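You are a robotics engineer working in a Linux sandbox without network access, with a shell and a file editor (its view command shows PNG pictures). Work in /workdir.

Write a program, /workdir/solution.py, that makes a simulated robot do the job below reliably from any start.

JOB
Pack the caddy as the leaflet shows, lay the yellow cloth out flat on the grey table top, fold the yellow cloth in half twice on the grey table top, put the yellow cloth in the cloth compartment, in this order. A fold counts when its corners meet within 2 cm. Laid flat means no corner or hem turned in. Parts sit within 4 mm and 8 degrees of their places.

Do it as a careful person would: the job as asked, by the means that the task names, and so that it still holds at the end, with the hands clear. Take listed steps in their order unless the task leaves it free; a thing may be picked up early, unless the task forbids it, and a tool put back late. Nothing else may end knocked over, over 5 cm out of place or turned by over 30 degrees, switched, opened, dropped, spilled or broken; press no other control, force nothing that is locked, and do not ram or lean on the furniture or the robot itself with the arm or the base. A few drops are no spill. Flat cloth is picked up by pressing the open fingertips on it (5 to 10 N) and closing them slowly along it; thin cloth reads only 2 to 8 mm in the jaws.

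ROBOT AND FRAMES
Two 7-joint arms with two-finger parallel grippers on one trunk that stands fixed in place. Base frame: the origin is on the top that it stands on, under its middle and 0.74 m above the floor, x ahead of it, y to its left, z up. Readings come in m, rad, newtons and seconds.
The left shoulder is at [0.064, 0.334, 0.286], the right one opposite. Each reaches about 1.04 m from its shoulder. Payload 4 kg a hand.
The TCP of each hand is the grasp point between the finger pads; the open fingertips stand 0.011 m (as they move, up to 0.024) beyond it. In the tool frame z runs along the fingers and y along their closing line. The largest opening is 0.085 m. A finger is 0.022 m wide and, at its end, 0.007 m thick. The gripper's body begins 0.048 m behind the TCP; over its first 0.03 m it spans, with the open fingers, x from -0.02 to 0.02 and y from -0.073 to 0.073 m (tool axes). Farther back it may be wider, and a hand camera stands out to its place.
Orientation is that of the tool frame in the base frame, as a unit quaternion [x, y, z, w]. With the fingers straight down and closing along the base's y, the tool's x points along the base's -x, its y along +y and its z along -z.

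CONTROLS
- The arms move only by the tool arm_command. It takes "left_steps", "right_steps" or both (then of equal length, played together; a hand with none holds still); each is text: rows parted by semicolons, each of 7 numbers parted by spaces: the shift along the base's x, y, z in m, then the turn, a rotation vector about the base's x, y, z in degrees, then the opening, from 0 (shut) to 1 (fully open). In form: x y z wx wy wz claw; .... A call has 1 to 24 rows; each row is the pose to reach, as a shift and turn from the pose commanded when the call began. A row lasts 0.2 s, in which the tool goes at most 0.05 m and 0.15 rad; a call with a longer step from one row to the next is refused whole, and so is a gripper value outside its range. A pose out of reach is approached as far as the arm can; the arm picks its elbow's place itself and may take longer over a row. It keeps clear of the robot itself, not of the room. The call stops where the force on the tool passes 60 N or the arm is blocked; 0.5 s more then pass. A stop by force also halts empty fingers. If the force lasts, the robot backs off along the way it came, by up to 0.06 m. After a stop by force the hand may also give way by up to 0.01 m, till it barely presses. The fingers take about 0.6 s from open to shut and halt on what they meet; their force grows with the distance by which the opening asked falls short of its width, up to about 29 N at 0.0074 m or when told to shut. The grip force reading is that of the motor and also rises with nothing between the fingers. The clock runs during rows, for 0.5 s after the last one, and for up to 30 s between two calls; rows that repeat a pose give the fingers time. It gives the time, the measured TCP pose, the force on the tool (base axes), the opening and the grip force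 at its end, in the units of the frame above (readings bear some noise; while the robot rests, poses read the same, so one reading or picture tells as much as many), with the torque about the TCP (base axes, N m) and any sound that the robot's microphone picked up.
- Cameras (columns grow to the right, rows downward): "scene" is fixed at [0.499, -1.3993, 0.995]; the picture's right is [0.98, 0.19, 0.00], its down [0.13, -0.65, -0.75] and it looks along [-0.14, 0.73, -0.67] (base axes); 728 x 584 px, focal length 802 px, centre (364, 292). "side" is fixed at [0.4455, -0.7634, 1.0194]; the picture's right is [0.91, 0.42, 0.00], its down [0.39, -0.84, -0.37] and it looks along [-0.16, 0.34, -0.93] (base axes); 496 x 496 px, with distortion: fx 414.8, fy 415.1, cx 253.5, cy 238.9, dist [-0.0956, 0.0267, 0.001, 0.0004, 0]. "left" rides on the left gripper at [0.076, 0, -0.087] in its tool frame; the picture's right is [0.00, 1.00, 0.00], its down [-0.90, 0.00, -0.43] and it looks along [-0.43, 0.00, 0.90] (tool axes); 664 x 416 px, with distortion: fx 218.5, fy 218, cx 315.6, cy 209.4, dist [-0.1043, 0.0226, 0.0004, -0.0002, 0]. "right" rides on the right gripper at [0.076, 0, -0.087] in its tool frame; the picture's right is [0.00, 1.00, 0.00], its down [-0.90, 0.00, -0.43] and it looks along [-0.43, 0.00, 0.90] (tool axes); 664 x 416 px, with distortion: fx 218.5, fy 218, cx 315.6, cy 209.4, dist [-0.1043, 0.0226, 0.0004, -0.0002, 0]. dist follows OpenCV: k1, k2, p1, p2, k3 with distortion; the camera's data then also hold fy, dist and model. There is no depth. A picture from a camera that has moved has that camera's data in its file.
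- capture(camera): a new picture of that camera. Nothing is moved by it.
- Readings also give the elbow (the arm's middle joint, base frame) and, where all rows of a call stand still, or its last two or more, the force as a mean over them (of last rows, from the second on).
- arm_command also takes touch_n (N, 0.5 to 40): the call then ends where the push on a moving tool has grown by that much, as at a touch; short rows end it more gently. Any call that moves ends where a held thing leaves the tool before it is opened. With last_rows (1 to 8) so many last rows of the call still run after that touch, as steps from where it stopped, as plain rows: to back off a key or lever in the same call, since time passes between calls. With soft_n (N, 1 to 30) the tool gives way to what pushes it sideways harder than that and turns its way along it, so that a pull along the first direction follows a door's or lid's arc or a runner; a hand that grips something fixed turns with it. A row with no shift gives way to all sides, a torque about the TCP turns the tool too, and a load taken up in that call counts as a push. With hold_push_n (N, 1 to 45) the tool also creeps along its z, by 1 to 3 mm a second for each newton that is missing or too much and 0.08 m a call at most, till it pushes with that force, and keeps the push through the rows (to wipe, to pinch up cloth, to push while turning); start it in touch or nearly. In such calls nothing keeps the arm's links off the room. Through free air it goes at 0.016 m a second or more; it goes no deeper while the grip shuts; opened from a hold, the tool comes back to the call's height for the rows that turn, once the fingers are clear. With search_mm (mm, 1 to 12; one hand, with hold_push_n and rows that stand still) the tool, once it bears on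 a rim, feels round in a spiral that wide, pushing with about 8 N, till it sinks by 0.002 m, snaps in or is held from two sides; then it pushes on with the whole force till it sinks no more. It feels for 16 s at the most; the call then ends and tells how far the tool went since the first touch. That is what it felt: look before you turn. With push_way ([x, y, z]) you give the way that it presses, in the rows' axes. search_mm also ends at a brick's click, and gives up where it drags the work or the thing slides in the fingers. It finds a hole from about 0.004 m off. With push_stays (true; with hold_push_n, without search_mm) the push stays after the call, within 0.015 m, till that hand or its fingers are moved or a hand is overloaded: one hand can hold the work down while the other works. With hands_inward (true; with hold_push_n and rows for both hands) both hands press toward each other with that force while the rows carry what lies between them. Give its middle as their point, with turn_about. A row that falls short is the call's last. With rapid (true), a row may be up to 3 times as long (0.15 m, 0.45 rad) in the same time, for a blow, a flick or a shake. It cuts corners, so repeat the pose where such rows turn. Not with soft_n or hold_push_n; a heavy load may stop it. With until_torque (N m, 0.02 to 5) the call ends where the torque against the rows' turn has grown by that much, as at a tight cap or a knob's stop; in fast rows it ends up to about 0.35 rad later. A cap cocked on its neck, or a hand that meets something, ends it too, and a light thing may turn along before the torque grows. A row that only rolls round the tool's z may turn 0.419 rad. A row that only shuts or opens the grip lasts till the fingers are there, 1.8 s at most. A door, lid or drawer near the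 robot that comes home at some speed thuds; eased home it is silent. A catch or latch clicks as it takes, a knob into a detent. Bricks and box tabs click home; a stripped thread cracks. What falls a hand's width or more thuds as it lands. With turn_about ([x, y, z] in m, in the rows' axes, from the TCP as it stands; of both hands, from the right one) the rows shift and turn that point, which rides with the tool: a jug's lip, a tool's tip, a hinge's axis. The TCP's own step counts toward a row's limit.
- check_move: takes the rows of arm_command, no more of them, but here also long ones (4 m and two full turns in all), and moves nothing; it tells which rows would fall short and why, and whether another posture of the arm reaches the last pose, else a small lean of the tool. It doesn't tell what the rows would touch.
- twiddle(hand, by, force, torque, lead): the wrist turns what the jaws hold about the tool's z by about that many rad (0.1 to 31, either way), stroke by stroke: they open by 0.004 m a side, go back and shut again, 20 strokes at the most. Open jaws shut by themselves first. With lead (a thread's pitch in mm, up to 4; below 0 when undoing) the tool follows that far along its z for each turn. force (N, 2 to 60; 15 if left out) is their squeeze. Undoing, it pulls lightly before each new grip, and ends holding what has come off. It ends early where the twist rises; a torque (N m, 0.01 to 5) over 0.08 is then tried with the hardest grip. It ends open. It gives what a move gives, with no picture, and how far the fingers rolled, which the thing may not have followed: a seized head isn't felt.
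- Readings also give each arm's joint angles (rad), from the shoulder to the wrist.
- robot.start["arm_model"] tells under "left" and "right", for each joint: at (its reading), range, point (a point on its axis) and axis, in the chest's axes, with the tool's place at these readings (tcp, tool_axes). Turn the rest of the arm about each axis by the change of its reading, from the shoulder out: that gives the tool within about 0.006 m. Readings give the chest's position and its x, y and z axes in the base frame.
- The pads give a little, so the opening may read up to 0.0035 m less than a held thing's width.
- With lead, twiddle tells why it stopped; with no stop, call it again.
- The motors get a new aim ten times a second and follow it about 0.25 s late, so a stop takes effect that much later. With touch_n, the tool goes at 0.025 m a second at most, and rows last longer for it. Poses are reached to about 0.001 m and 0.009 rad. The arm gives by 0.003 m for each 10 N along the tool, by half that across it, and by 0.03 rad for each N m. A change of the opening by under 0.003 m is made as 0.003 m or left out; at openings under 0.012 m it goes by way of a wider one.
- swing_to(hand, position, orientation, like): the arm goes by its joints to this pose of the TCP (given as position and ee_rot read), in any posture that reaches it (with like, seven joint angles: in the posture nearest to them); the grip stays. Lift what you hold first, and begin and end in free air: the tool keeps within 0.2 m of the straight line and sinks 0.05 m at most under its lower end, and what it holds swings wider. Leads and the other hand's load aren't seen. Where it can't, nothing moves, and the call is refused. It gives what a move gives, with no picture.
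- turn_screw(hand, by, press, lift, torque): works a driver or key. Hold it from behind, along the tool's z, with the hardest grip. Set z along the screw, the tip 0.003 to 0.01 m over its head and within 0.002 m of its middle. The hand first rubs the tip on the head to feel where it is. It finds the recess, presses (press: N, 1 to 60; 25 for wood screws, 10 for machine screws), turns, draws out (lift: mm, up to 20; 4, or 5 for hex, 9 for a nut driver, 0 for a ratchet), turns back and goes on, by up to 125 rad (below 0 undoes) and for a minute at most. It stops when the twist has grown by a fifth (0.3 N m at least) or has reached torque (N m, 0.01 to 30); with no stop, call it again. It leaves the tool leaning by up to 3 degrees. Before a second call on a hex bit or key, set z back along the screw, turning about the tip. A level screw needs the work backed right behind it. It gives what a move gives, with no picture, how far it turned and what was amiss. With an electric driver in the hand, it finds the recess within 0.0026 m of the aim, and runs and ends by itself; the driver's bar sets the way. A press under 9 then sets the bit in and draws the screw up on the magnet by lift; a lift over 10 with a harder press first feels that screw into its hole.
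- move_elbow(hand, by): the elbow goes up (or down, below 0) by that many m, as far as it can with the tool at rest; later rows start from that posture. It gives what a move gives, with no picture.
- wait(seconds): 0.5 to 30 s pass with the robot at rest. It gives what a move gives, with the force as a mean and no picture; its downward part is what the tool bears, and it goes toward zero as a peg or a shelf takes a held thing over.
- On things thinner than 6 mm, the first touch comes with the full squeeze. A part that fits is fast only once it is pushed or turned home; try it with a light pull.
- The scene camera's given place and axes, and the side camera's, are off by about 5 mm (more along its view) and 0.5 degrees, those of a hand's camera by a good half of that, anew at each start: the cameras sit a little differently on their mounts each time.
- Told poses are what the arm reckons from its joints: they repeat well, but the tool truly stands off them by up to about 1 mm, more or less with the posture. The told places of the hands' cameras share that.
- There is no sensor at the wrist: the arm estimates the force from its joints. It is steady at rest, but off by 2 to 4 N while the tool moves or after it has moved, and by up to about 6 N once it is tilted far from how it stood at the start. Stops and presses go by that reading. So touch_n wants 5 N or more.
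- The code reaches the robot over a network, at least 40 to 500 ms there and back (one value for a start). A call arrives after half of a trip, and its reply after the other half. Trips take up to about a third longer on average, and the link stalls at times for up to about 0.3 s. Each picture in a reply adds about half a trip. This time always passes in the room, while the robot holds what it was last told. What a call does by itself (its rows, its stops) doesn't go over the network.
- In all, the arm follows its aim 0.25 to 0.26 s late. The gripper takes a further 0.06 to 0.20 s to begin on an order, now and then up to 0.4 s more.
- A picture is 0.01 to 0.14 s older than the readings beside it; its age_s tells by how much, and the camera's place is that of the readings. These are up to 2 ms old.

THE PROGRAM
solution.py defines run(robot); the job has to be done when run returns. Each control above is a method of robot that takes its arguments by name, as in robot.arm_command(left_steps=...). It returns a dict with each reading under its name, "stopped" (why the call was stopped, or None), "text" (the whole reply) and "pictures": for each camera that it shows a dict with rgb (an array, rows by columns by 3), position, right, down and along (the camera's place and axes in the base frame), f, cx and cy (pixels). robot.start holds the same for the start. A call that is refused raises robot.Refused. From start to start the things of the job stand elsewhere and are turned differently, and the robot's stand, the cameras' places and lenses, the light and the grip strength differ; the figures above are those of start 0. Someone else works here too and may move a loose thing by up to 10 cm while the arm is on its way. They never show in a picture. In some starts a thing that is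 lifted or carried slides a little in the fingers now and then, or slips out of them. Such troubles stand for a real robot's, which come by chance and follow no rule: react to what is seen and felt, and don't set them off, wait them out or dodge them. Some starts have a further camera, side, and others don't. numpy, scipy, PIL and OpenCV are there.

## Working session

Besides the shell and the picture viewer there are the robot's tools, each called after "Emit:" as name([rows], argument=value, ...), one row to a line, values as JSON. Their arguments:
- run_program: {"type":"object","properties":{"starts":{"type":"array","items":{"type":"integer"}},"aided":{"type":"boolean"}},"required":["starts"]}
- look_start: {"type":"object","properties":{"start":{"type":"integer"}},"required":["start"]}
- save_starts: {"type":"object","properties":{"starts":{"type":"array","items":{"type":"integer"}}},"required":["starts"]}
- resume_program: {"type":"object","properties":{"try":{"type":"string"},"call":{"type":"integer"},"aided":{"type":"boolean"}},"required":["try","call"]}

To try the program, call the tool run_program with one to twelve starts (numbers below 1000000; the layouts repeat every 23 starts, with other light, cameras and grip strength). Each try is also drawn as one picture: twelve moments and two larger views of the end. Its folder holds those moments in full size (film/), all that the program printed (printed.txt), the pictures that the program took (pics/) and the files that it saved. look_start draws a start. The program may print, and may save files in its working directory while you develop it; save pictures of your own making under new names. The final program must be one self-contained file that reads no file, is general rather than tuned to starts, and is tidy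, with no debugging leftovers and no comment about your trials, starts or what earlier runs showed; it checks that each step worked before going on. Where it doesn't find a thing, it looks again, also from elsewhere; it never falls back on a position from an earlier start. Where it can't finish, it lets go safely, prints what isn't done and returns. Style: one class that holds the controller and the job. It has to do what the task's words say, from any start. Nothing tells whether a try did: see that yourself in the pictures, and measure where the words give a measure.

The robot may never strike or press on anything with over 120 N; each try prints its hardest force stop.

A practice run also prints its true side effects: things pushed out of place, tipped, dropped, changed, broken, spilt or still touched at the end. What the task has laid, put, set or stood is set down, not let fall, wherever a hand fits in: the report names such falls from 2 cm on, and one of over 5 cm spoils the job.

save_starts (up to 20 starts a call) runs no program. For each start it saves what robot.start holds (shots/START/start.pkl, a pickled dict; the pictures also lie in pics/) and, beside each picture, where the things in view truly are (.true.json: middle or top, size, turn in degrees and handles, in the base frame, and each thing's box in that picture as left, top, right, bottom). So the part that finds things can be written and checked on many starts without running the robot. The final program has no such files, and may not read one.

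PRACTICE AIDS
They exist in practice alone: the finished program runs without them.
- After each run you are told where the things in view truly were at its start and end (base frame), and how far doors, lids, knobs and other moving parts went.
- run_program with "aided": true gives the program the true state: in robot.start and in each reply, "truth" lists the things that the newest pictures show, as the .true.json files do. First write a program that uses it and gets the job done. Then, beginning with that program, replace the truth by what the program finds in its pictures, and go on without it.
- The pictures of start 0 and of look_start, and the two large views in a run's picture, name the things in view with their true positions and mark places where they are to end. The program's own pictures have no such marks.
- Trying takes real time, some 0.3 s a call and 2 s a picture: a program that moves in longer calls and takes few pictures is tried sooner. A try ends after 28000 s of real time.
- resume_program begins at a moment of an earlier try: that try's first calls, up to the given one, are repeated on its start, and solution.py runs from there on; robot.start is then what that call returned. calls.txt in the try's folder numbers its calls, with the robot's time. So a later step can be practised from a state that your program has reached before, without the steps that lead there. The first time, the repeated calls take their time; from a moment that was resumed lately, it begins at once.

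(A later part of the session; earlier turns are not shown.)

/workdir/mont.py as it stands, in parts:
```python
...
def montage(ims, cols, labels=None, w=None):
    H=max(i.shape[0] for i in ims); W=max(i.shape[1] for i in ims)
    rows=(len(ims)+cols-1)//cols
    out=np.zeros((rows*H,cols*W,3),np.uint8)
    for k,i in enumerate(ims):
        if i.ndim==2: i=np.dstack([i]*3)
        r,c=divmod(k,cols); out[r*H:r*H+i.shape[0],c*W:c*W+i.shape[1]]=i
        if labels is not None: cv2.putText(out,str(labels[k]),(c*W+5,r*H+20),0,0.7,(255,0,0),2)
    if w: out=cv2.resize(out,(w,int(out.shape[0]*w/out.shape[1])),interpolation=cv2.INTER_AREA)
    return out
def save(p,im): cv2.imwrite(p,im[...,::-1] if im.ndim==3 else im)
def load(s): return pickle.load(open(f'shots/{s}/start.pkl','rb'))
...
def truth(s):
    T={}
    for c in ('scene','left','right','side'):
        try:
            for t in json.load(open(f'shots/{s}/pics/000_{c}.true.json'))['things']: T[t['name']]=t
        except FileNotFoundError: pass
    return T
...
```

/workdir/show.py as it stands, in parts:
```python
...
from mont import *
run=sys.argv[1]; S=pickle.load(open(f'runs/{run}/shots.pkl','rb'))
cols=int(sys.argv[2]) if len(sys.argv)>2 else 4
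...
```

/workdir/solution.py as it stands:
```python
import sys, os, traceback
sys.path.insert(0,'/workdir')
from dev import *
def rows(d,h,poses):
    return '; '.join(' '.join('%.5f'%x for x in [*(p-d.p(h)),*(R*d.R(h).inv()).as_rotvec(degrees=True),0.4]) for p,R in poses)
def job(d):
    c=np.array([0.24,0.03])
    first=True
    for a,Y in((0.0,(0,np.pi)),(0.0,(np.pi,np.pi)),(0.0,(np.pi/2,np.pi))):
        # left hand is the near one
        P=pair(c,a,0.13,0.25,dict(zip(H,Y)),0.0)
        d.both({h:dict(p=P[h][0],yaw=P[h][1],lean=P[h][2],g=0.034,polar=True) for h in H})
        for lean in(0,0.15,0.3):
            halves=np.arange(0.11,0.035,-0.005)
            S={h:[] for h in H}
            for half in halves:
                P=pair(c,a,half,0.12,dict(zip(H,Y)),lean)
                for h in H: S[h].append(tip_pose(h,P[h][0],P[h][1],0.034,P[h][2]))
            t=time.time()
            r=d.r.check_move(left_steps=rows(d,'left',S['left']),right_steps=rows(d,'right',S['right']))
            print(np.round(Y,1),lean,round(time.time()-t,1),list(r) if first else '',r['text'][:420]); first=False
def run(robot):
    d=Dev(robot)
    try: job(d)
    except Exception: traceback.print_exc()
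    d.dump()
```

View /workdir/runs/017_start1/film.png

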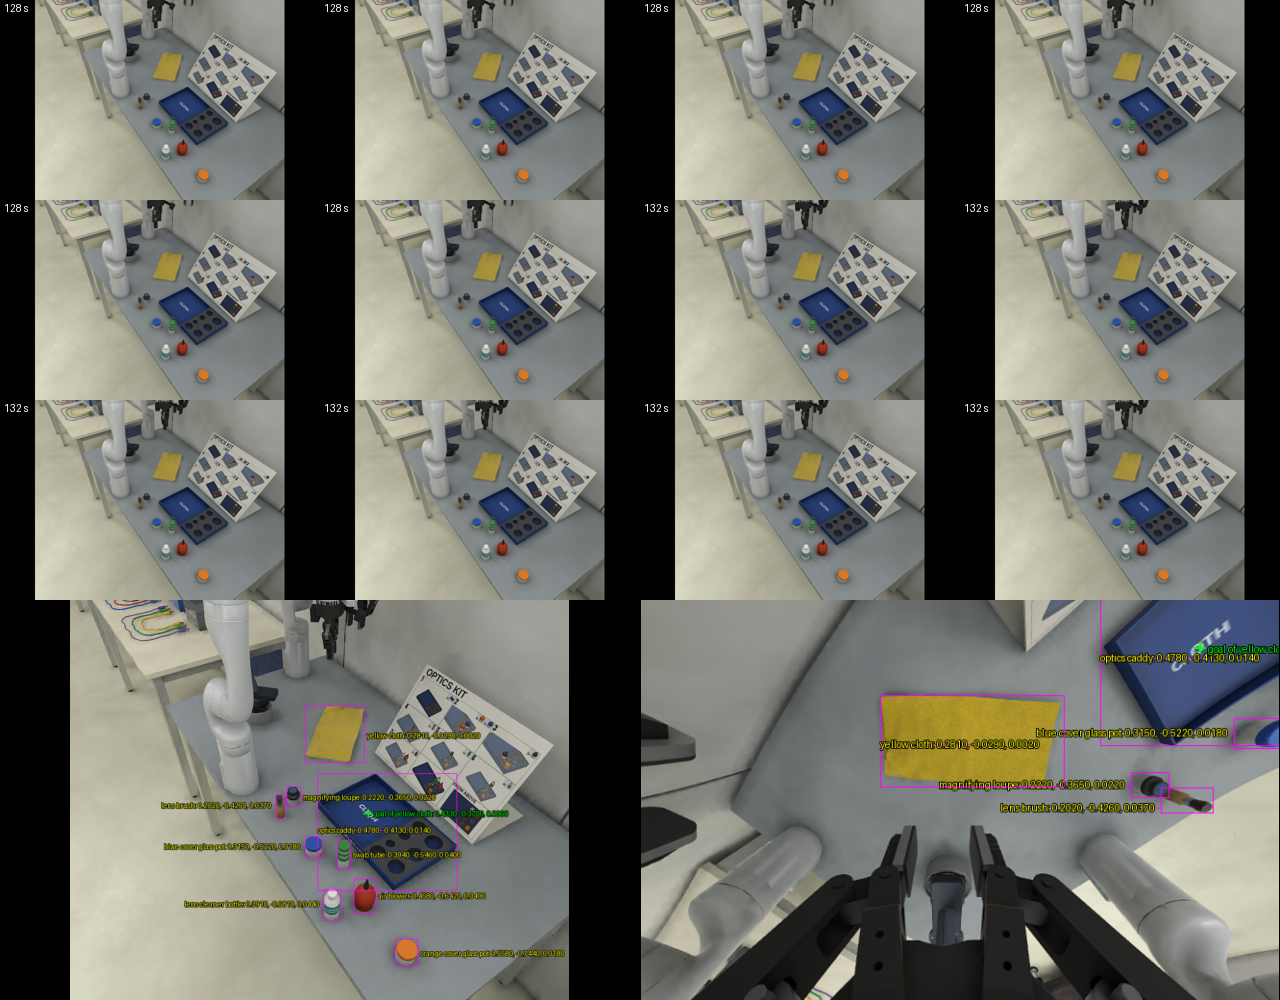

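```bash
cd /workdir; python3 - <<'E'
from mont import *
np.set_printoptions(precision=3,suppress=True,linewidth=200)
uv=lambda p:np.array([(p[0]-p[1])/2**.5,(p[0]+p[1])/2**.5])
for s in range(0,23):
    S=load(s); T=truth(s)
    l=T['leaflet']; y=np.radians(l['yaw']); ex=np.array([np.cos(y),np.sin(y)]); ey=np.array([-ex[1],ex[0]])
    c=np.array(l['centre'][:2])-ex*.21-ey*.0965
    cd=T['optics caddy']; cl=T['yellow cloth']
    print(s,np.array(S['left_position']),np.array(S['right_position']),S['left_ee_rot'][:2],S['right_ee_rot'][:2],'leaf',c,uv(c),l['yaw'],'caddy',uv(cd['centre']),cd['yaw'],'cloth',np.array(cl['centre'][:2]))
E
```

```text
0 [ 0.454 -0.075  0.343] [ 0.172 -0.661  0.335] [0.0, 1.0] [0.0, 1.0] leaf [ 0.433 -0.141] [0.406 0.206] -47.0 caddy [0.646 0.056] -46.0 cloth [ 0.158 -0.142]
1 [ 0.375 -0.027  0.349] [ 0.4   -0.475  0.298] [-0.001, 1.0] [0.0, 1.0] leaf [ 0.42  -0.113] [0.377 0.217] -47.0 caddy [0.63  0.046] -44.0 cloth [ 0.204 -0.168]
2 [ 0.544 -0.     0.32 ] [ 0.209 -0.781  0.285] [0.0, 1.0] [0.0, 1.0] leaf [ 0.384 -0.064] [0.317 0.226] -47.0 caddy [0.707 0.028] -46.0 cloth [ 0.078 -0.177]
3 [ 0.373 -0.05   0.344] [ 0.423 -0.566  0.321] [0.0, 1.0] [0.0, 1.0] leaf [ 0.406 -0.082] [0.345 0.229] -44.0 caddy [0.699 0.047] -39.0 cloth [ 0.17  -0.186]
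4 [ 0.536 -0.091  0.257] [ 0.474 -0.618  0.271] [0.0, 1.0] [0.0, 1.0] leaf [ 0.373 -0.045] [0.296 0.232] -45.0 caddy [0.663 0.058] -43.0 cloth [ 0.179 -0.233]
5 [ 0.541 -0.053  0.323] [ 0.395 -0.521  0.321] [0.0, 1.0] [0.0, 1.0] leaf [ 0.397 -0.146] [0.384 0.178] -41.0 caddy [0.731 0.044] 133.0 cloth [ 0.17 -0.23]
6 [ 0.375 -0.034  0.271] [ 0.458 -0.598  0.292] [0.0, 1.0] [0.0, 1.0] leaf [ 0.386 -0.084] [0.333 0.214] -47.0 caddy [0.701 0.051] -45.0 cloth [ 0.118 -0.204]
7 [ 0.452 -0.081  0.335] [ 0.169 -0.662  0.314] [0.0, 1.0] [0.0, 1.0] leaf [ 0.411 -0.094] [0.357 0.225] -49.0 caddy [0.682 0.052] -46.0 cloth [ 0.169 -0.144]
8 [ 0.374 -0.043  0.33 ] [ 0.209 -0.782  0.243] [0.0, 1.0] [0.0, 1.0] leaf [ 0.46  -0.135] [0.421 0.23 ] -50.0 caddy [0.665 0.043] -47.0 cloth [ 0.145 -0.167]
9 [ 0.375 -0.018  0.243] [ 0.419 -0.625  0.283] [0.0, 1.0] [0.0, 1.0] leaf [ 0.439 -0.11 ] [0.388 0.233] -51.0 caddy [0.676 0.057] -48.0 cloth [ 0.143 -0.167]
10 [ 0.372 -0.052  0.277] [ 0.465 -0.54   0.318] [0.0, 1.0] [0.001, 1.0] leaf [ 0.35  -0.046] [0.28  0.215] -42.0 caddy [0.556 0.025] -43.0 cloth [ 0.145 -0.157]
11 [ 0.369 -0.072  0.349] [ 0.21  -0.781  0.284] [0.0, 1.0] [0.0, 1.0] leaf [ 0.386 -0.143] [0.374 0.172] -46.0 caddy [0.641 0.034] -43.0 cloth [ 0.16  -0.147]
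12 [ 0.543 -0.015  0.289] [ 0.413 -0.629  0.267] [0.0, 1.0] [0.0, 1.0] leaf [ 0.363 -0.05 ] [0.292 0.222] -45.0 caddy [0.678 0.057] -47.0 cloth [ 0.196 -0.173]
13 [ 0.372 -0.054  0.329] [ 0.414 -0.504  0.306] [0.0, 1.0] [0.0, 1.0] leaf [ 0.439 -0.129] [0.402 0.219] -47.0 caddy [0.667 0.047] -50.0 cloth [ 0.14  -0.243]
14 [ 0.375 -0.028  0.243] [ 0.472 -0.512  0.241] [0.0, 1.0] [-0.001, 1.0] leaf [ 0.335 -0.081] [0.294 0.18 ] -40.0 caddy [0.626 0.06 ] -44.0 cloth [ 0.192 -0.175]
15 [ 0.543 -0.006  0.299] [ 0.209 -0.782  0.251] [-0.001, 1.0] [0.0, 1.0] leaf [ 0.385 -0.054] [0.31  0.234] -52.0 caddy [0.68  0.052] -45.0 cloth [ 0.19  -0.188]
16 [ 0.373 -0.047  0.246] [ 0.423 -0.623  0.278] [0.0, 1.0] [-0.001, 1.0] leaf [ 0.42  -0.133] [0.391 0.203] -44.0 caddy [0.633 0.036] -40.0 cloth [ 0.126 -0.145]
17 [ 0.542 -0.034  0.298] [ 0.472 -0.518  0.248] [0.0, 1.0] [0.0, 1.0] leaf [ 0.386 -0.059] [0.315 0.231] -55.0 caddy [0.736 0.035] 137.0 cloth [ 0.131 -0.12 ]
18 [ 0.542 -0.034  0.287] [ 0.21  -0.781  0.304] [0.0, 1.0] [0.0, 1.0] leaf [ 0.382 -0.047] [0.304 0.237] -49.0 caddy [0.626 0.046] -45.0 cloth [ 0.185 -0.227]
19 [ 0.374 -0.038  0.264] [ 0.448 -0.583  0.329] [0.0, 1.0] [0.0, 1.0] leaf [ 0.4   -0.112] [0.362 0.204] -40.0 caddy [0.667 0.052] 135.0 cloth [ 0.108 -0.178]
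20 [ 0.373 -0.048  0.249] [ 0.44  -0.61   0.297] [0.0, 1.0] [0.001, 1.0] leaf [ 0.442 -0.126] [0.402 0.224] -45.0 caddy [0.697 0.045] -42.0 cloth [ 0.136 -0.133]
21 [ 0.542 -0.04   0.303] [ 0.209 -0.782  0.282] [0.0, 1.0] [0.0, 1.0] leaf [ 0.448 -0.174] [0.44  0.193] -43.0 caddy [0.6   0.052] -41.0 cloth [ 0.12  -0.198]
22 [ 0.373 -0.045  0.332] [ 0.426 -0.537  0.296] [0.0, 1.0] [0.001, 1.0] leaf [ 0.348 -0.022] [0.262 0.231] -45.0 caddy [0.642 0.044] -50.0 cloth [ 0.165 -0.224]
```

```bash
mkdir -p /workdir/src; cd /workdir/src; cat > a_head.py <<'E'
"""Pack the optics caddy, lay the cloth out flat, fold it twice and stow it.

A pose is the array [x, y, z, yaw, lean_x, lean_y, opening] of a hand's TCP. At yaw 0 the fingers
point down and close along y, and the hand's camera looks ahead along x. The lean is the angle by
which the wrist is tipped away from the vertical, as a vector on the table.
"""
import itertools

import cv2
import numpy as np
from scipy import ndimage, optimize
from scipy.spatial.transform import Rotation

HANDS = ("left", "right")
OPEN = 0.085
UPPER_ARM, FOREARM, HAND_LENGTH = 0.42, 0.314, 0.31
TIP = 0.024                     # shut fingertips stand this far beyond the TCP
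FINGER_WIDTH = 0.022
ROW_SHIFT, ROW_TURN, ROWS_A_CALL = 0.047, 0.14, 24

# The hand as balls in the tool frame: x, y, z, radius, growth of y with the opening.
HAND_BALLS = np.array(
    [(0, s * y, z, r, s * k) for s in (1, -1) for y, z, r, k in (
        (0.003, 0.008, 0.011, 0.5), (0.008, -0.015, 0.014, 0.5),
        (0.022, -0.04, 0.019, 0.33), (0.043, -0.068, 0.021, 0.1))]
    + [(0, 0, -0.09, 0.04, 0), (0, 0, -0.135, 0.046, 0), (0, 0, -0.19, 0.046, 0),
       (0, 0, -0.25, 0.048, 0), (0, 0, -0.31, 0.052, 0), (-0.035, 0, -0.1, 0.028, 0),
       (0.075, 0, -0.1, 0.028, 0), (0.055, 0.02, -0.16, 0.032, 0),
       (0.055, -0.02, -0.16, 0.032, 0)])
E
cat > b_geom.py <<'E'


def unit(vector):
    return np.asarray(vector, float) / max(np.linalg.norm(vector), 1e-9)


def heading(angle):
    return np.array([np.cos(angle), np.sin(angle)])


def angle_of(vector):
    return np.arctan2(vector[1], vector[0])


def across(vector):
    return np.array([-vector[1], vector[0]])


def raised(pose, height):
    return pose + np.array([0, 0, height, 0, 0, 0, 0])


def attitude(poses):
    """The tool's rotation at one pose or many."""
    yaw, lean_x, lean_y = np.moveaxis(np.asarray(poses)[..., 3:6], -1, 0)
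    zero = np.zeros_like(yaw)
    lean = Rotation.from_rotvec(np.stack([-lean_y, lean_x, zero], -1))
    return lean * Rotation.from_quat(np.stack([-np.sin(yaw / 2), np.cos(yaw / 2), zero, zero], -1))


def tip_reach(opening):
    """How far the fingertips stand beyond the TCP; they swing on links as they open."""
    link = 0.0571
    return TIP - link * (1 - np.sqrt(1 - (opening / 2 / link - 0.094) ** 2))


def tip_pose(point, yaw, lean=(0, 0), opening=0.0):
    """The pose that puts the lowest edge of the fingertips at a point's height, over it."""
    pose = np.array([*point, yaw, *lean, opening], float)
    turn = attitude(pose).as_matrix()
    pose[:3] -= turn[:, 2] * tip_reach(opening)
    pose[2] += abs(turn[2, 0]) * FINGER_WIDTH / 2 + abs(turn[2, 1]) * opening / 2
    return pose


def tip_of(pose):
    return pose[:3] + attitude(pose).apply([0, 0, tip_reach(pose[6])])
E
cat > c_control.py <<'E'


class Job:
    """The robot's controller, its sight, and the steps of the job."""

    def __init__(self, robot):
        self.robot = robot
        self.state = robot.start
        chest = np.array(robot.start["chest position"])
        self.shoulder = {}
        for hand in HANDS:
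            points = robot.start["arm_model"][hand]["point"]
            self.shoulder[hand] = chest + [points[0][0], points[0][1], points[1][2]]
        self.opening = {hand: min(robot.start[hand + "_width"], OPEN) for hand in HANDS}
        self.mount = {hand: np.zeros(6) for hand in HANDS}
        self.room = None
        self.caddy = None
        self.standing = {}
        self.side = None
        self.bay = None

    # ---- Poses and clearance ----

    def bearing(self, hand, poses):
        """The direction from the shoulder to the wrist."""
        poses = np.asarray(poses)
        wrist = poses[..., :2] + HAND_LENGTH * poses[..., 4:6] - self.shoulder[hand][:2]
        return np.arctan2(wrist[..., 1], wrist[..., 0])

    def unwound(self, hand, poses):
        """The same poses with whole turns added, so that the first lies in the wrist's range."""
        poses = np.array(poses, float)
        first = poses.reshape(-1, 7)[0]
        poses[..., 3] -= 2 * np.pi * np.floor((first[3] - self.bearing(hand, first)) / (2 * np.pi))
        return poses

    def pose(self, hand):
        turn = Rotation.from_quat(self.state[hand + "_ee_rot"])
        back = -turn.apply([0, 0, 1])
        lean = unit(back[:2]) * np.arctan2(np.hypot(back[0], back[1]), back[2])
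        ahead = (Rotation.from_rotvec([lean[1], -lean[0], 0]) * turn).apply([-1, 0, 0])
        return self.unwound(
            hand, [*self.state[hand + "_position"], angle_of(ahead), *lean, self.opening[hand]])

    def body(self, hand, poses):
        """Balls that cover the hand and the arm, elbow up: centres for each pose, and radii."""
        local = np.repeat(HAND_BALLS[None, :, :3], len(poses), 0)
        local[..., 1] += poses[:, 6:7] * HAND_BALLS[:, 4]
        turn = attitude(poses).as_matrix()
        centres = poses[:, None, :3] + local @ turn.transpose(0, 2, 1)
        shoulder = self.shoulder[hand]
        wrist = poses[:, :3] - HAND_LENGTH * turn[:, :, 2]
        span = np.linalg.norm(wrist - shoulder, axis=1, keepdims=True)
        along = (wrist - shoulder) / span
        up = np.array([0, 0, 1]) - along * along[:, 2:]
        up /= np.linalg.norm(up, axis=1, keepdims=True)
        foot = np.minimum((span ** 2 + UPPER_ARM ** 2 - FOREARM ** 2) / (2 * span), UPPER_ARM)
        elbow = shoulder + along * foot + up * np.sqrt(UPPER_ARM ** 2 - foot ** 2)
        forearm = [wrist + (elbow - wrist) * share for share in (0.25, 0.5, 0.75, 1)]
        return (np.concatenate([centres, np.stack(forearm, 1)], 1),
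                np.r_[HAND_BALLS[:, 3], [0.05] * 4], span[:, 0])

    def distance(self, points, skip=()):
        """How far points are from the robot's columns and from what stands on the table."""
        flat, height = points[..., :2], points[..., 2]

        def upright(gap, top):
            return np.where((gap > 0) & (height > top), np.hypot(gap, height - top),
                            np.maximum(gap, height - top))

        columns = [((0, 0), 0.06, 0.11), ((-0.03, 0), 0.04, 0.6)]
        columns += [(shoulder[:2], 0.05, 0.34) for shoulder in self.shoulder.values()]
        columns += [(place, *PARTS[name][:2]) for name, place in self.standing.items()
                    if name not in skip]
        gaps = [upright(np.linalg.norm(flat - middle, axis=-1) - radius, top)
                for middle, radius, top in columns]
        if self.caddy is not None and "caddy" not in skip:
            beyond = np.abs(self.in_caddy(flat)) - CADDY_SIZE[:2] / 2
            gap = np.linalg.norm(np.maximum(beyond, 0), axis=-1) + np.minimum(beyond.max(-1), 0)
            gaps.append(upright(gap, CADDY_SIZE[2]))
        if self.room is not None:
            gaps.append(self.room_distance(points))
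        return np.min(gaps, 0)

    def slack(self, hand, poses, skip=()):
        """For each pose the least margin, in m, to obstacles, to the reach and to the wrist's stop."""
        poses = np.atleast_2d(poses)
        centres, radii, span = self.body(hand, poses)
        clear = (self.distance(centres, skip) - radii).min(1)
        floor = (centres[:, 8:, 2] - radii[8:]).min(1)
        twist = np.pi - np.abs(poses[:, 3] - self.bearing(hand, poses) - np.pi)
        return np.min([clear, floor, span - 0.25, 0.73 - span, (twist - 0.3) * 0.15], 0)

    def apart(self, left, right):
        """The gap between the two arms, pose by pose."""
        a, a_radii, _ = self.body("left", np.atleast_2d(left))
        b, b_radii, _ = self.body("right", np.atleast_2d(right))
        gaps = np.linalg.norm(a[:, :, None] - b[:, None], axis=-1) - a_radii[:, None] - b_radii
        return gaps.min((1, 2))

    def margin(self, paths, skip=()):
        """The least margin along the paths of one hand or both; a hand with none stands still."""
        both = {hand: paths[hand] if hand in paths else self.pose(hand) for hand in HANDS}
        return min(self.apart(both["left"], both["right"]).min(),
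                   *(self.slack(hand, path, skip).min() for hand, path in paths.items()))

    # ---- Motion ----

    def between(self, hand, start, goal, shares, swing):
        """Poses on the way to a goal: straight, or swinging round the shoulder."""
        poses = start + np.outer(shares, goal - start)
        if swing:
            a, b = start[:2] - self.shoulder[hand][:2], goal[:2] - self.shoulder[hand][:2]
            radius = np.interp(shares, (0, 1), (np.linalg.norm(a), np.linalg.norm(b)))
            angle = np.interp(shares, (0, 1), (angle_of(a), angle_of(b)))
            poses[:, :2] = self.shoulder[hand][:2] + (radius * heading(angle)).T
        return poses

    def rows(self, waypoints, step=ROW_SHIFT, swing=False):
        """Cut the waypoints of one hand or both into rows that begin at the present poses."""
        at = {hand: self.pose(hand) for hand in waypoints}
        paths = {hand: [] for hand in waypoints}
        for goals in zip(*(np.atleast_2d(points) for points in waypoints.values())):
            goals = dict(zip(waypoints, goals))
            count = 1
            for hand, goal in goals.items():
                moves = np.diff(self.between(hand, at[hand], goal, np.linspace(0, 1, 9), swing), axis=0)
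                count = max(count, 8 * np.linalg.norm(moves[:, :3], axis=1).max() / step,
                            8 * np.linalg.norm(moves[:, 3:6], axis=1).max() / ROW_TURN)
            shares = np.linspace(0, 1, int(np.ceil(count)) + 1)[1:]
            for hand, goal in goals.items():
                paths[hand].append(self.between(hand, at[hand], goal, shares, swing))
            at = goals
        return {hand: np.concatenate(legs) for hand, legs in paths.items()}

    def play(self, paths, **options):
        """Send rows to the arms. Tells whether they ran to their end."""
        count = max(len(path) for path in paths.values())
        for chunk in np.array_split(np.arange(count), -(-count // ROWS_A_CALL)):
            steps = {}
            for hand, path in paths.items():
                poses = np.asarray(path)[chunk]
                turns = attitude(poses) * Rotation.from_quat(self.state[hand + "_ee_rot"]).inv()
                table = np.c_[poses[:, :3] - self.state[hand + "_position"],
                              turns.as_rotvec(degrees=True), np.clip(poses[:, 6] / OPEN, 0, 1)]
                steps[hand + "_steps"] = "; ".join(
                    " ".join(f"{value:.5f}" for value in row) for row in table)
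                self.opening[hand] = poses[-1, 6]
            self.state = self.robot.arm_command(**steps, **options)
            if self.state["stopped"]:
                return False
        return True

    def move(self, waypoints, step=ROW_SHIFT, **options):
        return self.play(self.rows(waypoints, step), **options)

    def rise(self, hands, height):
        """Go straight up till the TCP is at least this high."""
        poses = {hand: self.pose(hand) for hand in hands}
        low = {hand: raised(pose, height - pose[2]) for hand, pose in poses.items()
               if pose[2] < height - 0.003}
        return not low or self.move(low)

    def home(self, hand):
        """A pose beside the robot that leaves the cloth and the other arm free."""
        away = -0.6 if hand == "left" else -0.15
        place = self.shoulder[hand][:2] + 0.29 * heading(away)
        return np.array([*place, 0.36, away + 2.3, 0, 0, self.opening[hand]])

    def travel(self, goals):
        """Take hands through free air to their goals, by the first route that is clear."""
        goals = {hand: self.unwound(hand, goal) for hand, goal in goals.items()}
        starts = {hand: self.pose(hand) for hand in HANDS}
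        ends = {**starts, **goals}
        needed = min(0.02, *(self.margin({hand: poses[hand] for hand in goals}) if len(goals) == 1
                             else self.margin(poses) for poses in (starts, ends))) - 0.003
        best = None
        for height, first in itertools.product((0, 0.2, 0.28, 0.36), (None, *HANDS)):
            if first and len(goals) == 1:
                continue
            waypoints = {}
            for hand in goals:
                start, end = (raised(pose, max(height - pose[2], 0))
                              for pose in (starts[hand], ends[hand]))
                middle = [] if first is None else [end if hand == first else start]
                waypoints[hand] = ([start, *middle, end, ends[hand]] if height
                                   else [*middle, end])
            paths = self.rows(waypoints, swing=True)
            margin = self.margin(paths)
            if best is None or margin > best[0] + 0.002:
                best = margin, paths
            if margin >= needed:
                break
        if best[0] < min(needed, 0) - 0.005:
            return False
        return self.play(best[1]) and all(
            np.linalg.norm(self.pose(hand)[:3] - goal[:3]) < 0.01 for hand, goal in goals.items())

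    def width(self, hand):
        return self.state[hand + "_width"]
E
```

```text
(no output)
```

```bash
cd /workdir/src; cat >> a_head.py <<'E'

CADDY_SIZE = np.array([0.316, 0.204, 0.028])
PARTS = {}
E
cat > d_sight.py <<'E'

    # ---- Cameras ----

    def look(self, camera="right"):
        return self.view_of(self.robot.capture(camera=camera)["pictures"][camera], camera)

    def view_of(self, picture, camera):
        """A picture with its camera's data as arrays."""
        return {"rgb": np.asarray(picture["rgb"]), "camera": camera,
                "origin": np.array(picture["position"], float),
                "axes": Rotation.from_matrix(
                    np.array([picture[key] for key in ("right", "down", "along")]).T).as_matrix(),
                "focal": np.array([picture["f"], picture.get("fy", picture["f"])]),
                "centre": np.array([picture["cx"], picture["cy"]]),
                "lens": np.array(picture.get("dist", [0] * 5), float)}

    def eye(self, view):
        """Where a view was taken from, corrected for how the camera sits on its mount."""
        mount = self.mount.get(view["camera"], np.zeros(6))
        return (view["origin"] + view["axes"] @ mount[:3],
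                view["axes"] @ Rotation.from_rotvec(mount[3:]).as_matrix())

    def project(self, view, points):
        origin, axes = self.eye(view)
        local = (np.asarray(points, float) - origin) @ axes
        depth = np.maximum(local[..., 2], 1e-6)
        x, y = np.clip(local[..., 0] / depth, -3, 3), np.clip(local[..., 1] / depth, -3, 3)
        k1, k2, p1, p2, k3 = view["lens"]
        r2 = x * x + y * y
        gain = 1 + r2 * (k1 + r2 * (k2 + r2 * k3))
        bent = np.stack([x * gain + 2 * p1 * x * y + p2 * (r2 + 2 * x * x),
                         y * gain + p1 * (r2 + 2 * y * y) + 2 * p2 * x * y], -1)
        return bent * view["focal"] + view["centre"]

    def cast(self, view, pixels, height):
        """Where the rays through pixels meet a level plane."""
        origin, axes = self.eye(view)
        bent = (np.asarray(pixels, float).reshape(-1, 1, 2) - view["centre"]) / view["focal"]
        flat = cv2.undistortPointsIter(bent, np.eye(3), view["lens"], None, None,
                                       (cv2.TERM_CRITERIA_COUNT, 25, 0))[:, 0]
        rays = np.c_[flat, np.ones(len(flat))] @ axes.T
        return origin[:2] + rays[:, :2] * (height - origin[2]) / np.minimum(rays[:, 2:], -1e-3)

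    def sample(self, view, image, points):
        """An image's values where a grid of points falls in it; zero outside."""
        pixels = self.project(view, points).astype(np.float32)
        return cv2.remap(image, pixels[..., 0], pixels[..., 1], cv2.INTER_LINEAR)

    def viewpoint(self, hand, target, height, yaw):
        """The pose from which a hand's camera has a spot on the table in the clear part of its picture."""
        place = np.asarray(target) + heading(yaw) * (0.076 - 0.14 * (height + 0.087))
        return self.unwound(hand, [*place, height, yaw, 0, 0, OPEN])
E
cat > g_cloth.py <<'E'

    # ---- Handling cloth ----

    def pinch(self, poses, slides):
        """Press open fingertips on the cloth and shut them while the hands slide as given."""
        if not (self.rise(HANDS, 0.11)
                and self.travel({hand: raised(pose, 0.09) for hand, pose in poses.items()})
                and self.move({hand: raised(pose, 0.002) for hand, pose in poses.items()})):
            return False
        paths = {}
        for hand, pose in poses.items():
            openings = np.r_[pose[6], np.linspace(pose[6], 0.008, 7), 0]
            paths[hand] = np.tile(self.pose(hand), (len(openings), 1))
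            paths[hand][:, :2] += np.outer(1 - openings / pose[6], slides[hand])
            paths[hand][:, 6] = openings
        self.play(paths, hold_push_n=7)
        if any(self.state[hand + "_grip_force"] < 9 for hand in poses):
            self.play({hand: [self.pose(hand)] * 2 for hand in poses})
        return all(self.width(hand) > 0.001 for hand in poses)

    def let_go(self, hands, opening=0.03, slides=None):
        """Open and rise. With slides the fingertips press as they open, which smooths the pleats out."""
        shares = np.r_[0, 0, np.linspace(0, 1, 7)[1:]] if slides else np.array([0.5, 1, 1])
        paths = {}
        for hand in hands:
            paths[hand] = np.tile(self.pose(hand), (len(shares), 1))
            paths[hand][:, 6] = shares * opening
            if slides:
                paths[hand][:, :2] += np.outer(shares, slides[hand])
        self.play(paths, **({"hold_push_n": 5} if slides else {}))
        self.move({hand: raised(self.pose(hand), 0.09) for hand in hands})

    def track(self, hand, tips, yaws, opening, pitches):
        """Poses that take the fingertips along a line, pitched about the closing axis where needed."""
        pitches = np.asarray(pitches)
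        poses = np.zeros((len(tips), len(pitches), 7))
        poses[..., 3] = yaws[:, None]
        poses[..., 4:6] = heading(yaws).T[:, None] * pitches[:, None]
        poses[0, :, 6] = opening
        turn = attitude(poses.reshape(-1, 7)).as_matrix().reshape(*poses.shape[:2], 3, 3)
        poses[..., :3] = tips[:, None] - turn[..., 2] * tip_reach(poses[..., 6:])
        poses[..., 2] += np.abs(np.sin(pitches)) * FINGER_WIDTH / 2
        poses = self.unwound(hand, poses)
        slack = self.slack(hand, poses.reshape(-1, 7)).reshape(poses.shape[:2])
        cost = 20 * np.maximum(0.02 - slack, 0) + 0.05 * np.abs(pitches)
        change = 0.15 * np.abs(pitches[:, None] - pitches) + np.maximum(
            np.abs(pitches[:, None] - pitches) - 0.2, 0)
        total, came_from = cost[0], []
        for row in cost[1:]:
            came_from.append((total + change).argmin(1))
            total = (total + change).min(1) + row
        chosen = [total.argmin()]
        for links in came_from[::-1]:
            chosen.insert(0, links[chosen[0]])
        picked = np.arange(len(tips)), chosen
        return poses[picked], slack[picked].min(), total.min() / len(tips)

    def plan_hands(self, tips, yaws, opening, splay=0.0):
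        """The best poses for hands whose fingertips are to follow lines; each may be turned half round."""
        pitches = np.linspace(-0.6, 0.6, 9)
        options = []
        for hand in tips:
            options.append([])
            for flip in (0, np.pi):
                allowed = pitches
                if splay:
                    outward = tips[hand][0, :2] - np.mean([line[0, :2] for line in tips.values()], 0)
                    allowed = np.arange(splay, 0.61, 0.1) * np.sign(heading(yaws[hand][0] + flip) @ outward)
                options[-1].append(self.track(hand, tips[hand], yaws[hand] + flip, opening, allowed))
        plans = []
        for choice in itertools.product(*options):
            paths = {hand: option[0] for hand, option in zip(tips, choice)}
            margin = min(option[1] for option in choice)
            if len(paths) == 2:
                margin = min(margin, self.apart(paths["left"], paths["right"]).min())
            plans.append((min(margin, 0.02) - 0.02 * sum(option[2] for option in choice), margin, paths))
        return max(plans, key=lambda plan: plan[0])

    def lay_lines(self, points, closing, slides, centre, depth, place, turned, forward, floor=0.0):
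        """Fingertip lines and yaws that lift cloth by points and draw it down on the table.

        The points' middle ends at the place, moving in the direction forward, after they have
        been turned about it. The cloth hangs by the depth below them.
        """
        held = {hand: points[hand] + slides[hand] for hand in points}
        middle = np.mean(list(held.values()), 0)
        top = depth + 0.04 + floor
        start = place - forward * (depth + 0.01)
        shares = np.linspace(0, 1, 2 + int(abs(turned) / 0.2))[1:]
        keys = [(middle, 0, 0.05), ((middle + centre) / 2, 0, top * 0.55), (centre, 0, top)]
        keys += [(centre + (start - centre) * share, turned * share, top) for share in shares]
        keys += [(start + forward * ahead, turned, floor + height) for ahead, height in (
            (0.015, depth - 0.01), (0.4 * depth + 0.015, 0.6 * depth),
            (depth - 0.025, 0.03), (depth + 0.01, 0.003))]
        tips, yaws = {}, {}
        for hand, point in held.items():
            arm = point - middle
            tips[hand] = np.array([[*points[hand], 0]] + [
                [*(spot + 0.99 * (arm * np.cos(turn) + across(arm) * np.sin(turn))), height]
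                for spot, turn, height in keys])
            yaws[hand] = angle_of(across(closing[hand])) + np.array([0] + [key[1] for key in keys])
        return tips, yaws

    def lift_and_lay(self, paths, slides):
        """Pinch at the first poses and follow the rest. Tells whether the cloth stayed in the fingers."""
        if not self.pinch({hand: path[0] for hand, path in paths.items()}, slides):
            return False
        waypoints = {hand: path[1:] for hand, path in paths.items()}
        return (self.move({hand: path[:-4] for hand, path in waypoints.items()}, 0.03)
                and self.move({hand: path[-4:] for hand, path in waypoints.items()}, 0.022)
                and all(self.width(hand) > 0.0005 for hand in paths))
E
cat > z_tail.py <<'E'


def run(robot):
    Job(robot).run()
E
cd /workdir; cat > build.py <<'E'
import glob,sys
src=''.join(open(f).read() for f in sorted(glob.glob('/workdir/src/*.py')))
open('/workdir/core.py','w').write(src)
if len(sys.argv)>1: open('/workdir/solution.py','w').write(src)
E
cat > aid.py <<'E'
"""dev subclass: logging, truth"""
import sys, time, pickle, traceback
from core import *
import core
np.set_printoptions(precision=3,suppress=True,linewidth=200)
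class Tap:
    def __init__(s,robot,job): s._r=robot; s._j=job; s.start=robot.start; s.Refused=robot.Refused; s.n=0
    def __getattr__(s,k):
        f=getattr(s._r,k)
        def g(**kw):
            t=time.time(); r=f(**kw); s.n+=1; j=s._j
            if 'truth' in r and k=='capture': j.truth.update({a['name']:a for a in r['truth']})
            if k=='capture':
                c=kw['camera']; j.shots.append(dict(cam=c,tag=j.tag,pic=r['pictures'][c],truth=r.get('truth'),n=s.n,mount=j.mount.get(c,np.zeros(6)).copy(),read={a:b for a,b in j.state.items() if a not in('pictures','truth','arm_model','text')},marks=[]))
                cl={a['name']:a for a in r.get('truth') or []}.get('yellow cloth')
                j.log(f'[{s.n}] cap {len(j.shots)-1} {c} {j.tag}',cl and (cl['own_corners'],cl['lies_open']) or '')
            elif 'left_position' in r:
                for h in HANDS:
                    if h+'_steps' in kw or kw.get('hand')==h:
                        j.log(f"[{s.n}] t={r['time']:.0f} rt={time.time()-t:.0f} {h[0]} n={kw.get(h+'_steps','').count(';')+1} p={r[h+'_position']} F={r[h+'_wrist_force']} w={r[h+'_width']} g={r[h+'_grip_force']} q={np.round(r[h+'_joint angles'],1).tolist()} {str(r['stopped'] or '')[:100]}")
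            return r
        return g
class Dev(Job):
    def __init__(s,robot):
        s.LOG=open('log.txt','w'); s.shots=[]; s.tag=''; s.truth={a['name']:a for a in robot.start.get('truth') or []}
        st=dict(robot.start)
        if 'arm_model' not in st:
            S=pickle.load(open('/workdir/shots/1/start.pkl','rb')); st['arm_model']=S['arm_model']; st['chest position']=S['chest position']
        t=Tap(robot,s); t.start=st
        Job.__init__(s,t)
        for h in HANDS:
            if st[h+'_grip_force']>8: s.opening[h]=0.0
    def log(s,*a): print(*a,file=s.LOG,flush=True)
    def note(s,*a): s.log('##',*a)
    def cap(s,c,tag): s.tag=tag; v=s.look(c); s.tag=''; return v
    def own(s): return np.array(s.truth['yellow cloth']['own_corners'])[:,:2]
    def dump(s): pickle.dump(s.shots,open('shots.pkl','wb'))
def main(robot,job,cls=Dev):
    d=cls(robot)
    try: job(d)
    except Exception: traceback.print_exc()
    d.dump()
E
```

```text
(no output)
```

```bash
cd /workdir/src; cat >> a_head.py <<'E'
LEAFLET_SIZE, LEAFLET_LEAN = np.array([0.42, 0.193, 0.265]), np.radians(26)
BENCH = np.array([0.22, 0.0])   # where both hands reach best
E
cat > e_room.py <<'E'

    # ---- The room ----

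    def room_distance(self, points):
        """How far points are from the leaning leaflet and from the wall behind it."""
        corner, edge, wall_normal, wall_offset = self.room
        offset, height = points[..., :2] - corner, points[..., 2]
        along, back = offset @ edge, offset @ across(edge)
        beyond = np.stack([
            np.maximum(-along, along - LEAFLET_SIZE[0]),
            np.maximum(height * np.sin(LEAFLET_LEAN) - back * np.cos(LEAFLET_LEAN),
                       back - LEAFLET_SIZE[1]),
            height - LEAFLET_SIZE[2]], -1)
        leaflet = np.linalg.norm(np.maximum(beyond, 0), axis=-1) + np.minimum(beyond.max(-1), 0)
        return np.minimum(leaflet, wall_offset - points[..., :2] @ wall_normal)

    def in_caddy(self, points):
        """Points on the table in the caddy's own axes."""
        axis = heading(self.caddy[2])
        return (points - self.caddy[:2]) @ np.c_[axis, across(axis)]
E
cat >> g_cloth.py <<'E'

    def plan_lay(self, grips, centre, depth, shape, opening, crosswise=True, splay=0.0, sequel=None):
        """Choose hands and a free place on the table for lifting the cloth by grips and laying it down.

        A grip is a point, the fingers' closing direction and the hand's slide as they shut. The
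        cloth comes to lie behind the grips, on the side where its centre is now. The shape lists
        points of the laid cloth, sideways and back from the grips, with the room each needs.
        """
        points = np.array([grip[0] for grip in grips])
        middle = points.mean(0)
        forward = unit(middle - centre)
        if len(grips) == 2:
            forward = across(unit(points[1] - points[0]))
            forward *= np.sign(forward @ (middle - centre))
        shifts = np.array(list(itertools.product(np.arange(-0.08, 0.1, 0.02), np.arange(-0.12, 0.15, 0.03))))
        candidates = []
        for angle in np.radians(np.arange(0, 360, 15)):
            ahead = heading(angle)
            turned = (angle - angle_of(forward) + np.pi) % (2 * np.pi) - np.pi
            places = BENCH + shifts + ahead * depth / 2
            outline = places[:, None] + shape[:, :1] * across(ahead) - shape[:, 1:2] * ahead
            room = np.min([self.distance(np.dstack([outline, np.full(outline.shape[:2], height)])) - need
                           for height, need in ((0.0, 0.01), (0.09, shape[:, 2]))], (0, 2))
            worth = (np.minimum(room, 0.015) - 0.06 * np.linalg.norm(shifts, axis=1) - 0.002 * abs(turned)
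                     - 0.012 * ahead[1 if crosswise else 0] ** 2)
            candidates += [(worth[k], places[k], ahead, turned) for k in np.argsort(-worth)[:8]]
        best = None
        for worth, place, ahead, turned in sorted(candidates, key=lambda item: -item[0]):
            if best and worth + 0.02 < best[0] + 0.003:
                break
            worth += sequel(place, ahead) if sequel else 0
            for hands in itertools.permutations(HANDS, len(grips)):
                held, closing, slides = ({hand: grip[k] for hand, grip in zip(hands, grips)} for k in range(3))
                tips, yaws = self.lay_lines(held, closing, slides, centre, depth, place, turned, ahead)
                if len(hands) == 2 and min(tips["left"][:, 1] - tips["right"][:, 1]) < -0.06:
                    continue
                score, margin, paths = self.plan_hands(tips, yaws, opening, splay)
                if best is None or worth + score > best[0]:
                    best = worth + score, {"paths": paths, "slides": slides, "margin": margin,
                                           "place": place, "forward": ahead, "turned": turned}
        return best[1] if best and best[1]["margin"] > -0.003 else None
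E
cd /workdir; python3 build.py; cat >> aid.py <<'E'
def true_room(d,T):
    l=T['leaflet']; ex=heading(np.radians(l['yaw'])); c=np.array(l['centre'][:2])-ex*.21-across(ex)*.0965
    d.room=(c,ex,heading(np.pi/4),0.445)
    cd=T['optics caddy']; d.caddy=np.array([*cd['centre'][:2],np.radians(cd['yaw'])])
def layout(k):
    import json
    T={}
    for c in('scene','left','right','side'):
        for t in json.load(open(f'/workdir/shots/{k%23}/pics/000_{c}.true.json'))['things']: T[t['name']]=t
    return T
def my_start():
    import os,re
    return int(re.search(r'start(\d+)',os.getcwd()).group(1))
E
cat > t1.py <<'E'
import os,pickle,time
os.chdir('v')
import sys; sys.path.insert(0,'/workdir')
from aid import *
class R:
    start=pickle.load(open('/workdir/shots/1/start.pkl','rb')); Refused=Exception
L=0.285
for k in (1,14,22,10):
    d=Dev(R()); true_room(d,layout(k))
    C=np.array([[0.097,-0.165],[0.114,0.117],[0.38,0.111],[0.379,-0.173]])
    if k!=1: C=C*0.9+[0,0.02]
    c=C.mean(0); e=unit(C[1]-C[0]); n=across(e)
    t=time.time()
    g=[(C[0]+e*.023-n*.011,e,e*.017),(C[1]-e*.023-n*.011,e,-e*.017)]
    shape=np.array([(s*L/2,b*L,0.05 if abs(s)==1 else 0) for s in(-1,-.5,0,.5,1) for b in(0,.25,.5,.75,1)])
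    p=d.plan_lay(g,c,L-0.011,shape,0.034)
    print(k,time.time()-t,p and {a:b for a,b in p.items() if a!='paths'})
    if k==1: print(p['paths'])
E
python3 t1.py
```

```text
1 0.0459904670715332 {'slides': {'right': array([0.001, 0.017]), 'left': array([-0.001, -0.017])}, 'margin': np.float64(0.018581272131518833), 'place': array([0.103, 0.   ]), 'forward': array([-1.,  0.]), 'turned': np.float64(0.06021082064968386)}
{'right': array([[ 0.122, -0.143,  0.025,  3.081,  0.599, -0.036,  0.034],
       [ 0.121, -0.125,  0.076,  3.081,  0.449, -0.027,  0.   ],
       [ 0.18 , -0.127,  0.199,  3.081,  0.299, -0.018,  0.   ],
       [ 0.243, -0.128,  0.34 ,  3.081,  0.299, -0.018,  0.   ],
       [ 0.394, -0.1  ,  0.34 ,  3.142,  0.3  , -0.   ,  0.   ],
       [ 0.379, -0.1  ,  0.29 ,  3.142,  0.3  , -0.   ,  0.   ],
       [ 0.269, -0.1  ,  0.19 ,  3.142,  0.3  , -0.   ,  0.   ],
       [ 0.145, -0.1  ,  0.056,  3.142,  0.3  , -0.   ,  0.   ],
       [ 0.11 , -0.1  ,  0.029,  3.142,  0.3  , -0.   ,  0.   ]]), 'left': array([[ 0.127,  0.093,  0.024, -0.06 ,  0.15 , -0.009,  0.034],
       [ 0.123,  0.075,  0.074, -0.06 ,  0.   , -0.   ,  0.   ],
       [ 0.186,  0.074,  0.196, -0.06 ,  0.   , -0.   ,  0.   ],
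       [ 0.249,  0.073,  0.338, -0.06 ,  0.   , -0.   ,  0.   ],
       [ 0.387,  0.1  ,  0.338,  0.   ,  0.   , -0.   ,  0.   ],
       [ 0.372,  0.1  ,  0.288,  0.   ,  0.   , -0.   ,  0.   ],
       [ 0.262,  0.1  ,  0.188,  0.   ,  0.   , -0.   ,  0.   ],
       [ 0.142,  0.1  ,  0.055,  0.   ,  0.15 , -0.   ,  0.   ],
       [ 0.11 ,  0.1  ,  0.029,  0.   ,  0.3  , -0.   ,  0.   ]])}
14 0.045911312103271484 {'slides': {'right': array([0.001, 0.017]), 'left': array([-0.001, -0.017])}, 'margin': np.float64(0.01847021722020722), 'place': array([0.063, 0.03 ]), 'forward': array([-1.,  0.]), 'turned': np.float64(0.06021082064968386)}
22 0.04739809036254883 {'slides': {'right': array([0.001, 0.017]), 'left': array([-0.001, -0.017])}, 'margin': np.float64(0.01847021722020722), 'place': array([0.063, 0.03 ]), 'forward': array([-1.,  0.]), 'turned': np.float64(0.06021082064968386)}
10 0.044612884521484375 {'slides': {'right': array([0.001, 0.017]), 'left': array([-0.001, -0.017])}, 'margin': np.float64(0.018470217220207277), 'place': array([ 0.063, -0.03 ]), 'forward': array([-1.,  0.]), 'turned': np.float64(0.06021082064968386)}
```

```bash
cd /workdir; cat > solution.py <<'E'
import sys; sys.path.insert(0,'/workdir')
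from aid import *
L=0.285
def rect(half,depth,need):
    return np.array([(s*half,b*depth,need if abs(s)==1 else 0) for s in(-1,-.5,0,.5,1) for b in(0,.25,.5,.75,1)])
def see(d,tag,c=BENCH):
    d.rise(HANDS,0.12); print(d.travel({'left':d.home('left'),'right':d.viewpoint('right',c,0.29,np.pi)}))
    return d.cap('right',tag)
def job(d):
    true_room(d,layout(1))
    d.cap('right','T0'); C=d.own(); M=0.010
    f=unit(C[2]+C[3]-C[0]-C[1]); a=(C[1]+C[2])/2-f*M/2; b=(C[0]+C[3])/2-f*M/2; e=unit(b-a); Z=np.zeros(2)
    def sequel(place,ahead):
        pts=[place-ahead*0.014,place-ahead*(L/2-0.01)]; best=-1
        for hands in(HANDS,HANDS[::-1]):
            tips={h:np.array([[*p,0]]) for h,p in zip(hands,pts)}; yaws={h:np.array([angle_of(ahead)]) for h in hands}
            best=max(best,d.plan_hands(tips,yaws,0.034,0.2)[0])
        return best-0.02
    t=time.time()
    p=d.plan_lay([(a+e*.014,f,Z),(b-e*.014,f,Z)],(a+b)/2-f*1e-3,L/2-0.01,rect(L/2,L/2,0),0.034,sequel=sequel)
    print(time.time()-t,{a:b for a,b in p.items() if a!='paths'})
    print(d.lift_and_lay(p['paths'],p['slides'])); d.let_go(HANDS)
    see(d,'T1'); C=d.own(); n=p['forward']
    o=(C[2]+C[3])/2; e=unit(C[3]-C[2]); n=across(e)*np.sign(across(e)@n)
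    print('margins',(C[1]-C[2])@n,(C[0]-C[3])@n)
    a=o+n*0.015; b=o+n*(L/2+M/2-0.014)
    p=d.plan_lay([(a,e,Z),(b,e,Z)],(a+b)/2-e*1e-3,L/2-0.01,rect(L/4,L/2,0),0.04,crosswise=False,splay=0.2)
    print({a:b for a,b in p.items() if a!='paths'})
    print(d.pinch({h:q[0] for h,q in p['paths'].items()},p['slides']),[d.width(h) for h in HANDS])
    d.cap('left','g'); d.cap('right','g')
    d.move({h:q[1:-4] for h,q in p['paths'].items()},0.03); d.cap('left','h'); d.cap('right','h')
    d.move({h:q[-4:] for h,q in p['paths'].items()},0.022)
    d.let_go(HANDS); see(d,'T2')
def run(robot): main(robot,job)
E
cat > top.py <<'E'
import sys,os,glob,re
from mont import *
RES=0.001
def topview(p,x0=-0.02,x1=0.46,y0=-0.3,y1=0.3):
    X,Y=np.meshgrid(np.arange(x1,x0,-RES),np.arange(y1,y0,-RES),indexing='ij')
    m=project(p,np.dstack([X,Y,np.full_like(X,0.001)])).astype(np.float32)
    return cv2.remap(p['rgb'],m[...,0],m[...,1],cv2.INTER_LINEAR)
def topx(xy): return (int(round((0.3-xy[1])/RES)),int(round((0.46-xy[0])/RES)))
def sheet(runs,sel,cols,cell):
    ims=[];lab=[]
    for run in runs:
        if not os.path.exists(f'runs/{run}/shots.pkl'): continue
        S=pickle.load(open(f'runs/{run}/shots.pkl','rb')); k0=len(ims)
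        for i,s in enumerate(S):
            if not sel(i,s): continue
            name=f"{run[:3]}/{run[9:]}:{i} {s['tag']}"
            if s['tag'].startswith('T'):
                im=topview(s['pic']); t={a['name']:a for a in s['truth'] or []}.get('yellow cloth')
                for m in s.get('marks',[]): cv2.drawMarker(im,topx(m),(255,0,255),cv2.MARKER_CROSS,14,2)
                if t:
                    for k,c in enumerate(t['own_corners']): cv2.circle(im,topx(c),4,(255,0,0),2); cv2.putText(im,str(k),topx(c),0,0.8,(0,0,255),2)
                    name+=f" {t['lies_open']}"
            else: im=s['pic']['rgb']
            k=min(cell/im.shape[1],cell*.8/im.shape[0]); ims.append(cv2.resize(im,None,fx=k,fy=k,interpolation=cv2.INTER_AREA)); lab.append(name)
        if len(runs)>1:
            while len(ims)%cols: ims.append(np.zeros((1,1,3),np.uint8)); lab.append('')
    save('v/a.png',montage(ims,cols,lab))
if __name__=='__main__':
    runs=sorted(os.path.basename(r) for p in sys.argv[1].split(',') for r in glob.glob(f'runs/{p}*'))
    pat=sys.argv[3] if len(sys.argv)>3 else ''; cols=int(sys.argv[2])
    sheet(runs,lambda i,s:re.search(pat,s['tag']),cols,int(sys.argv[4]) if len(sys.argv)>4 else min(450,1800//cols))
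E
sed -i 's/0,0.7,(255,0,0),2)/0,0.5,(255,0,0),1)/' mont.py
```

```text
(no output)
```

Emit:
resume_program(try="012_start1", call=65, aided=true)

```text
start 1: the program ran to its end; ended at 149 s after 24 calls; force stops 0; side effects: none; picture: runs/018_start1/film.png
truly, at the start (base frame, m): optics caddy middle [0.478, -0.413, 0.014], turned -44.0 degrees; air blower middle [0.458, -0.642, 0.049], turned -95.0 degrees; lens cleaner bottle middle [0.391, -0.681, 0.044], turned -72.0 degrees; swab tube middle [0.394, -0.546, 0.04], turned 126.0 degrees; lens brush middle [0.202, -0.426, 0.037], turned -111.0 degrees; magnifying loupe middle [0.222, -0.365, 0.022], turned 23.0 degrees; blue cover glass pot middle [0.315, -0.522, 0.018], turned 127.0 degrees; orange cover glass pot middle [0.558, -0.744, 0.018], turned -14.0 degrees; yellow cloth middle [0.204, -0.168, 0.019], its own corners [[0.109, -0.147, 0.001], [0.204, -0.171, 0.001], [0.333, -0.166, 0.001], [0.2, -0.229, 0.001]], 21% lying open; grey table top top [0.354, -0.212, 0.0], turned -45.0 degrees; cloth compartment top [0.433, -0.37, 0.006], turned -44.0 degrees; leaflet middle [0.634, -0.201, 0.133], turned -47.0 degrees
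truly, at the end (base frame, m): optics caddy middle [0.478, -0.413, 0.014], turned -44.0 degrees; air blower middle [0.458, -0.642, 0.049], turned -95.0 degrees; lens cleaner bottle middle [0.391, -0.681, 0.044], turned -72.0 degrees; swab tube middle [0.394, -0.546, 0.04], turned 126.0 degrees; lens brush middle [0.202, -0.426, 0.037], turned -111.0 degrees; magnifying loupe middle [0.222, -0.365, 0.022], turned 23.0 degrees; blue cover glass pot middle [0.315, -0.522, 0.018], turned 127.0 degrees; orange cover glass pot middle [0.558, -0.744, 0.018], turned -14.0 degrees; yellow cloth middle [0.178, -0.013, 0.009], its own corners [[0.096, -0.015, 0.001], [0.105, 0.03, 0.001], [0.083, 0.008, 0.002], [0.092, 0.008, 0.001]], 25% lying open; grey table top top [0.354, -0.212, 0.0], turned -45.0 degrees; cloth compartment top [0.433, -0.37, 0.006], turned -44.0 degrees; leaflet middle [0.634, -0.201, 0.133], turned -47.0 degrees
0.30109238624572754 {'slides': {'left': array([0., 0.]), 'right': array([0., 0.])}, 'margin': np.float64(0.030981379945708154), 'place': array([ 0.304, -0.013]), 'forward': array([0.966, 0.259]), 'turned': np.float64(0.2935907931536259)}
True
True
margins 0.022014156284606436 -0.023855978125151202
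{'slides': {'left': array([0., 0.]), 'right': array([0., 0.])}, 'margin': np.float64(0.016804594376676616), 'place': array([ 0.237, -0.064]), 'forward': array([ 0.259, -0.966]), 'turned': np.float64(-0.0044526613517756886)}
False [0.0072, 0.0]
False
```

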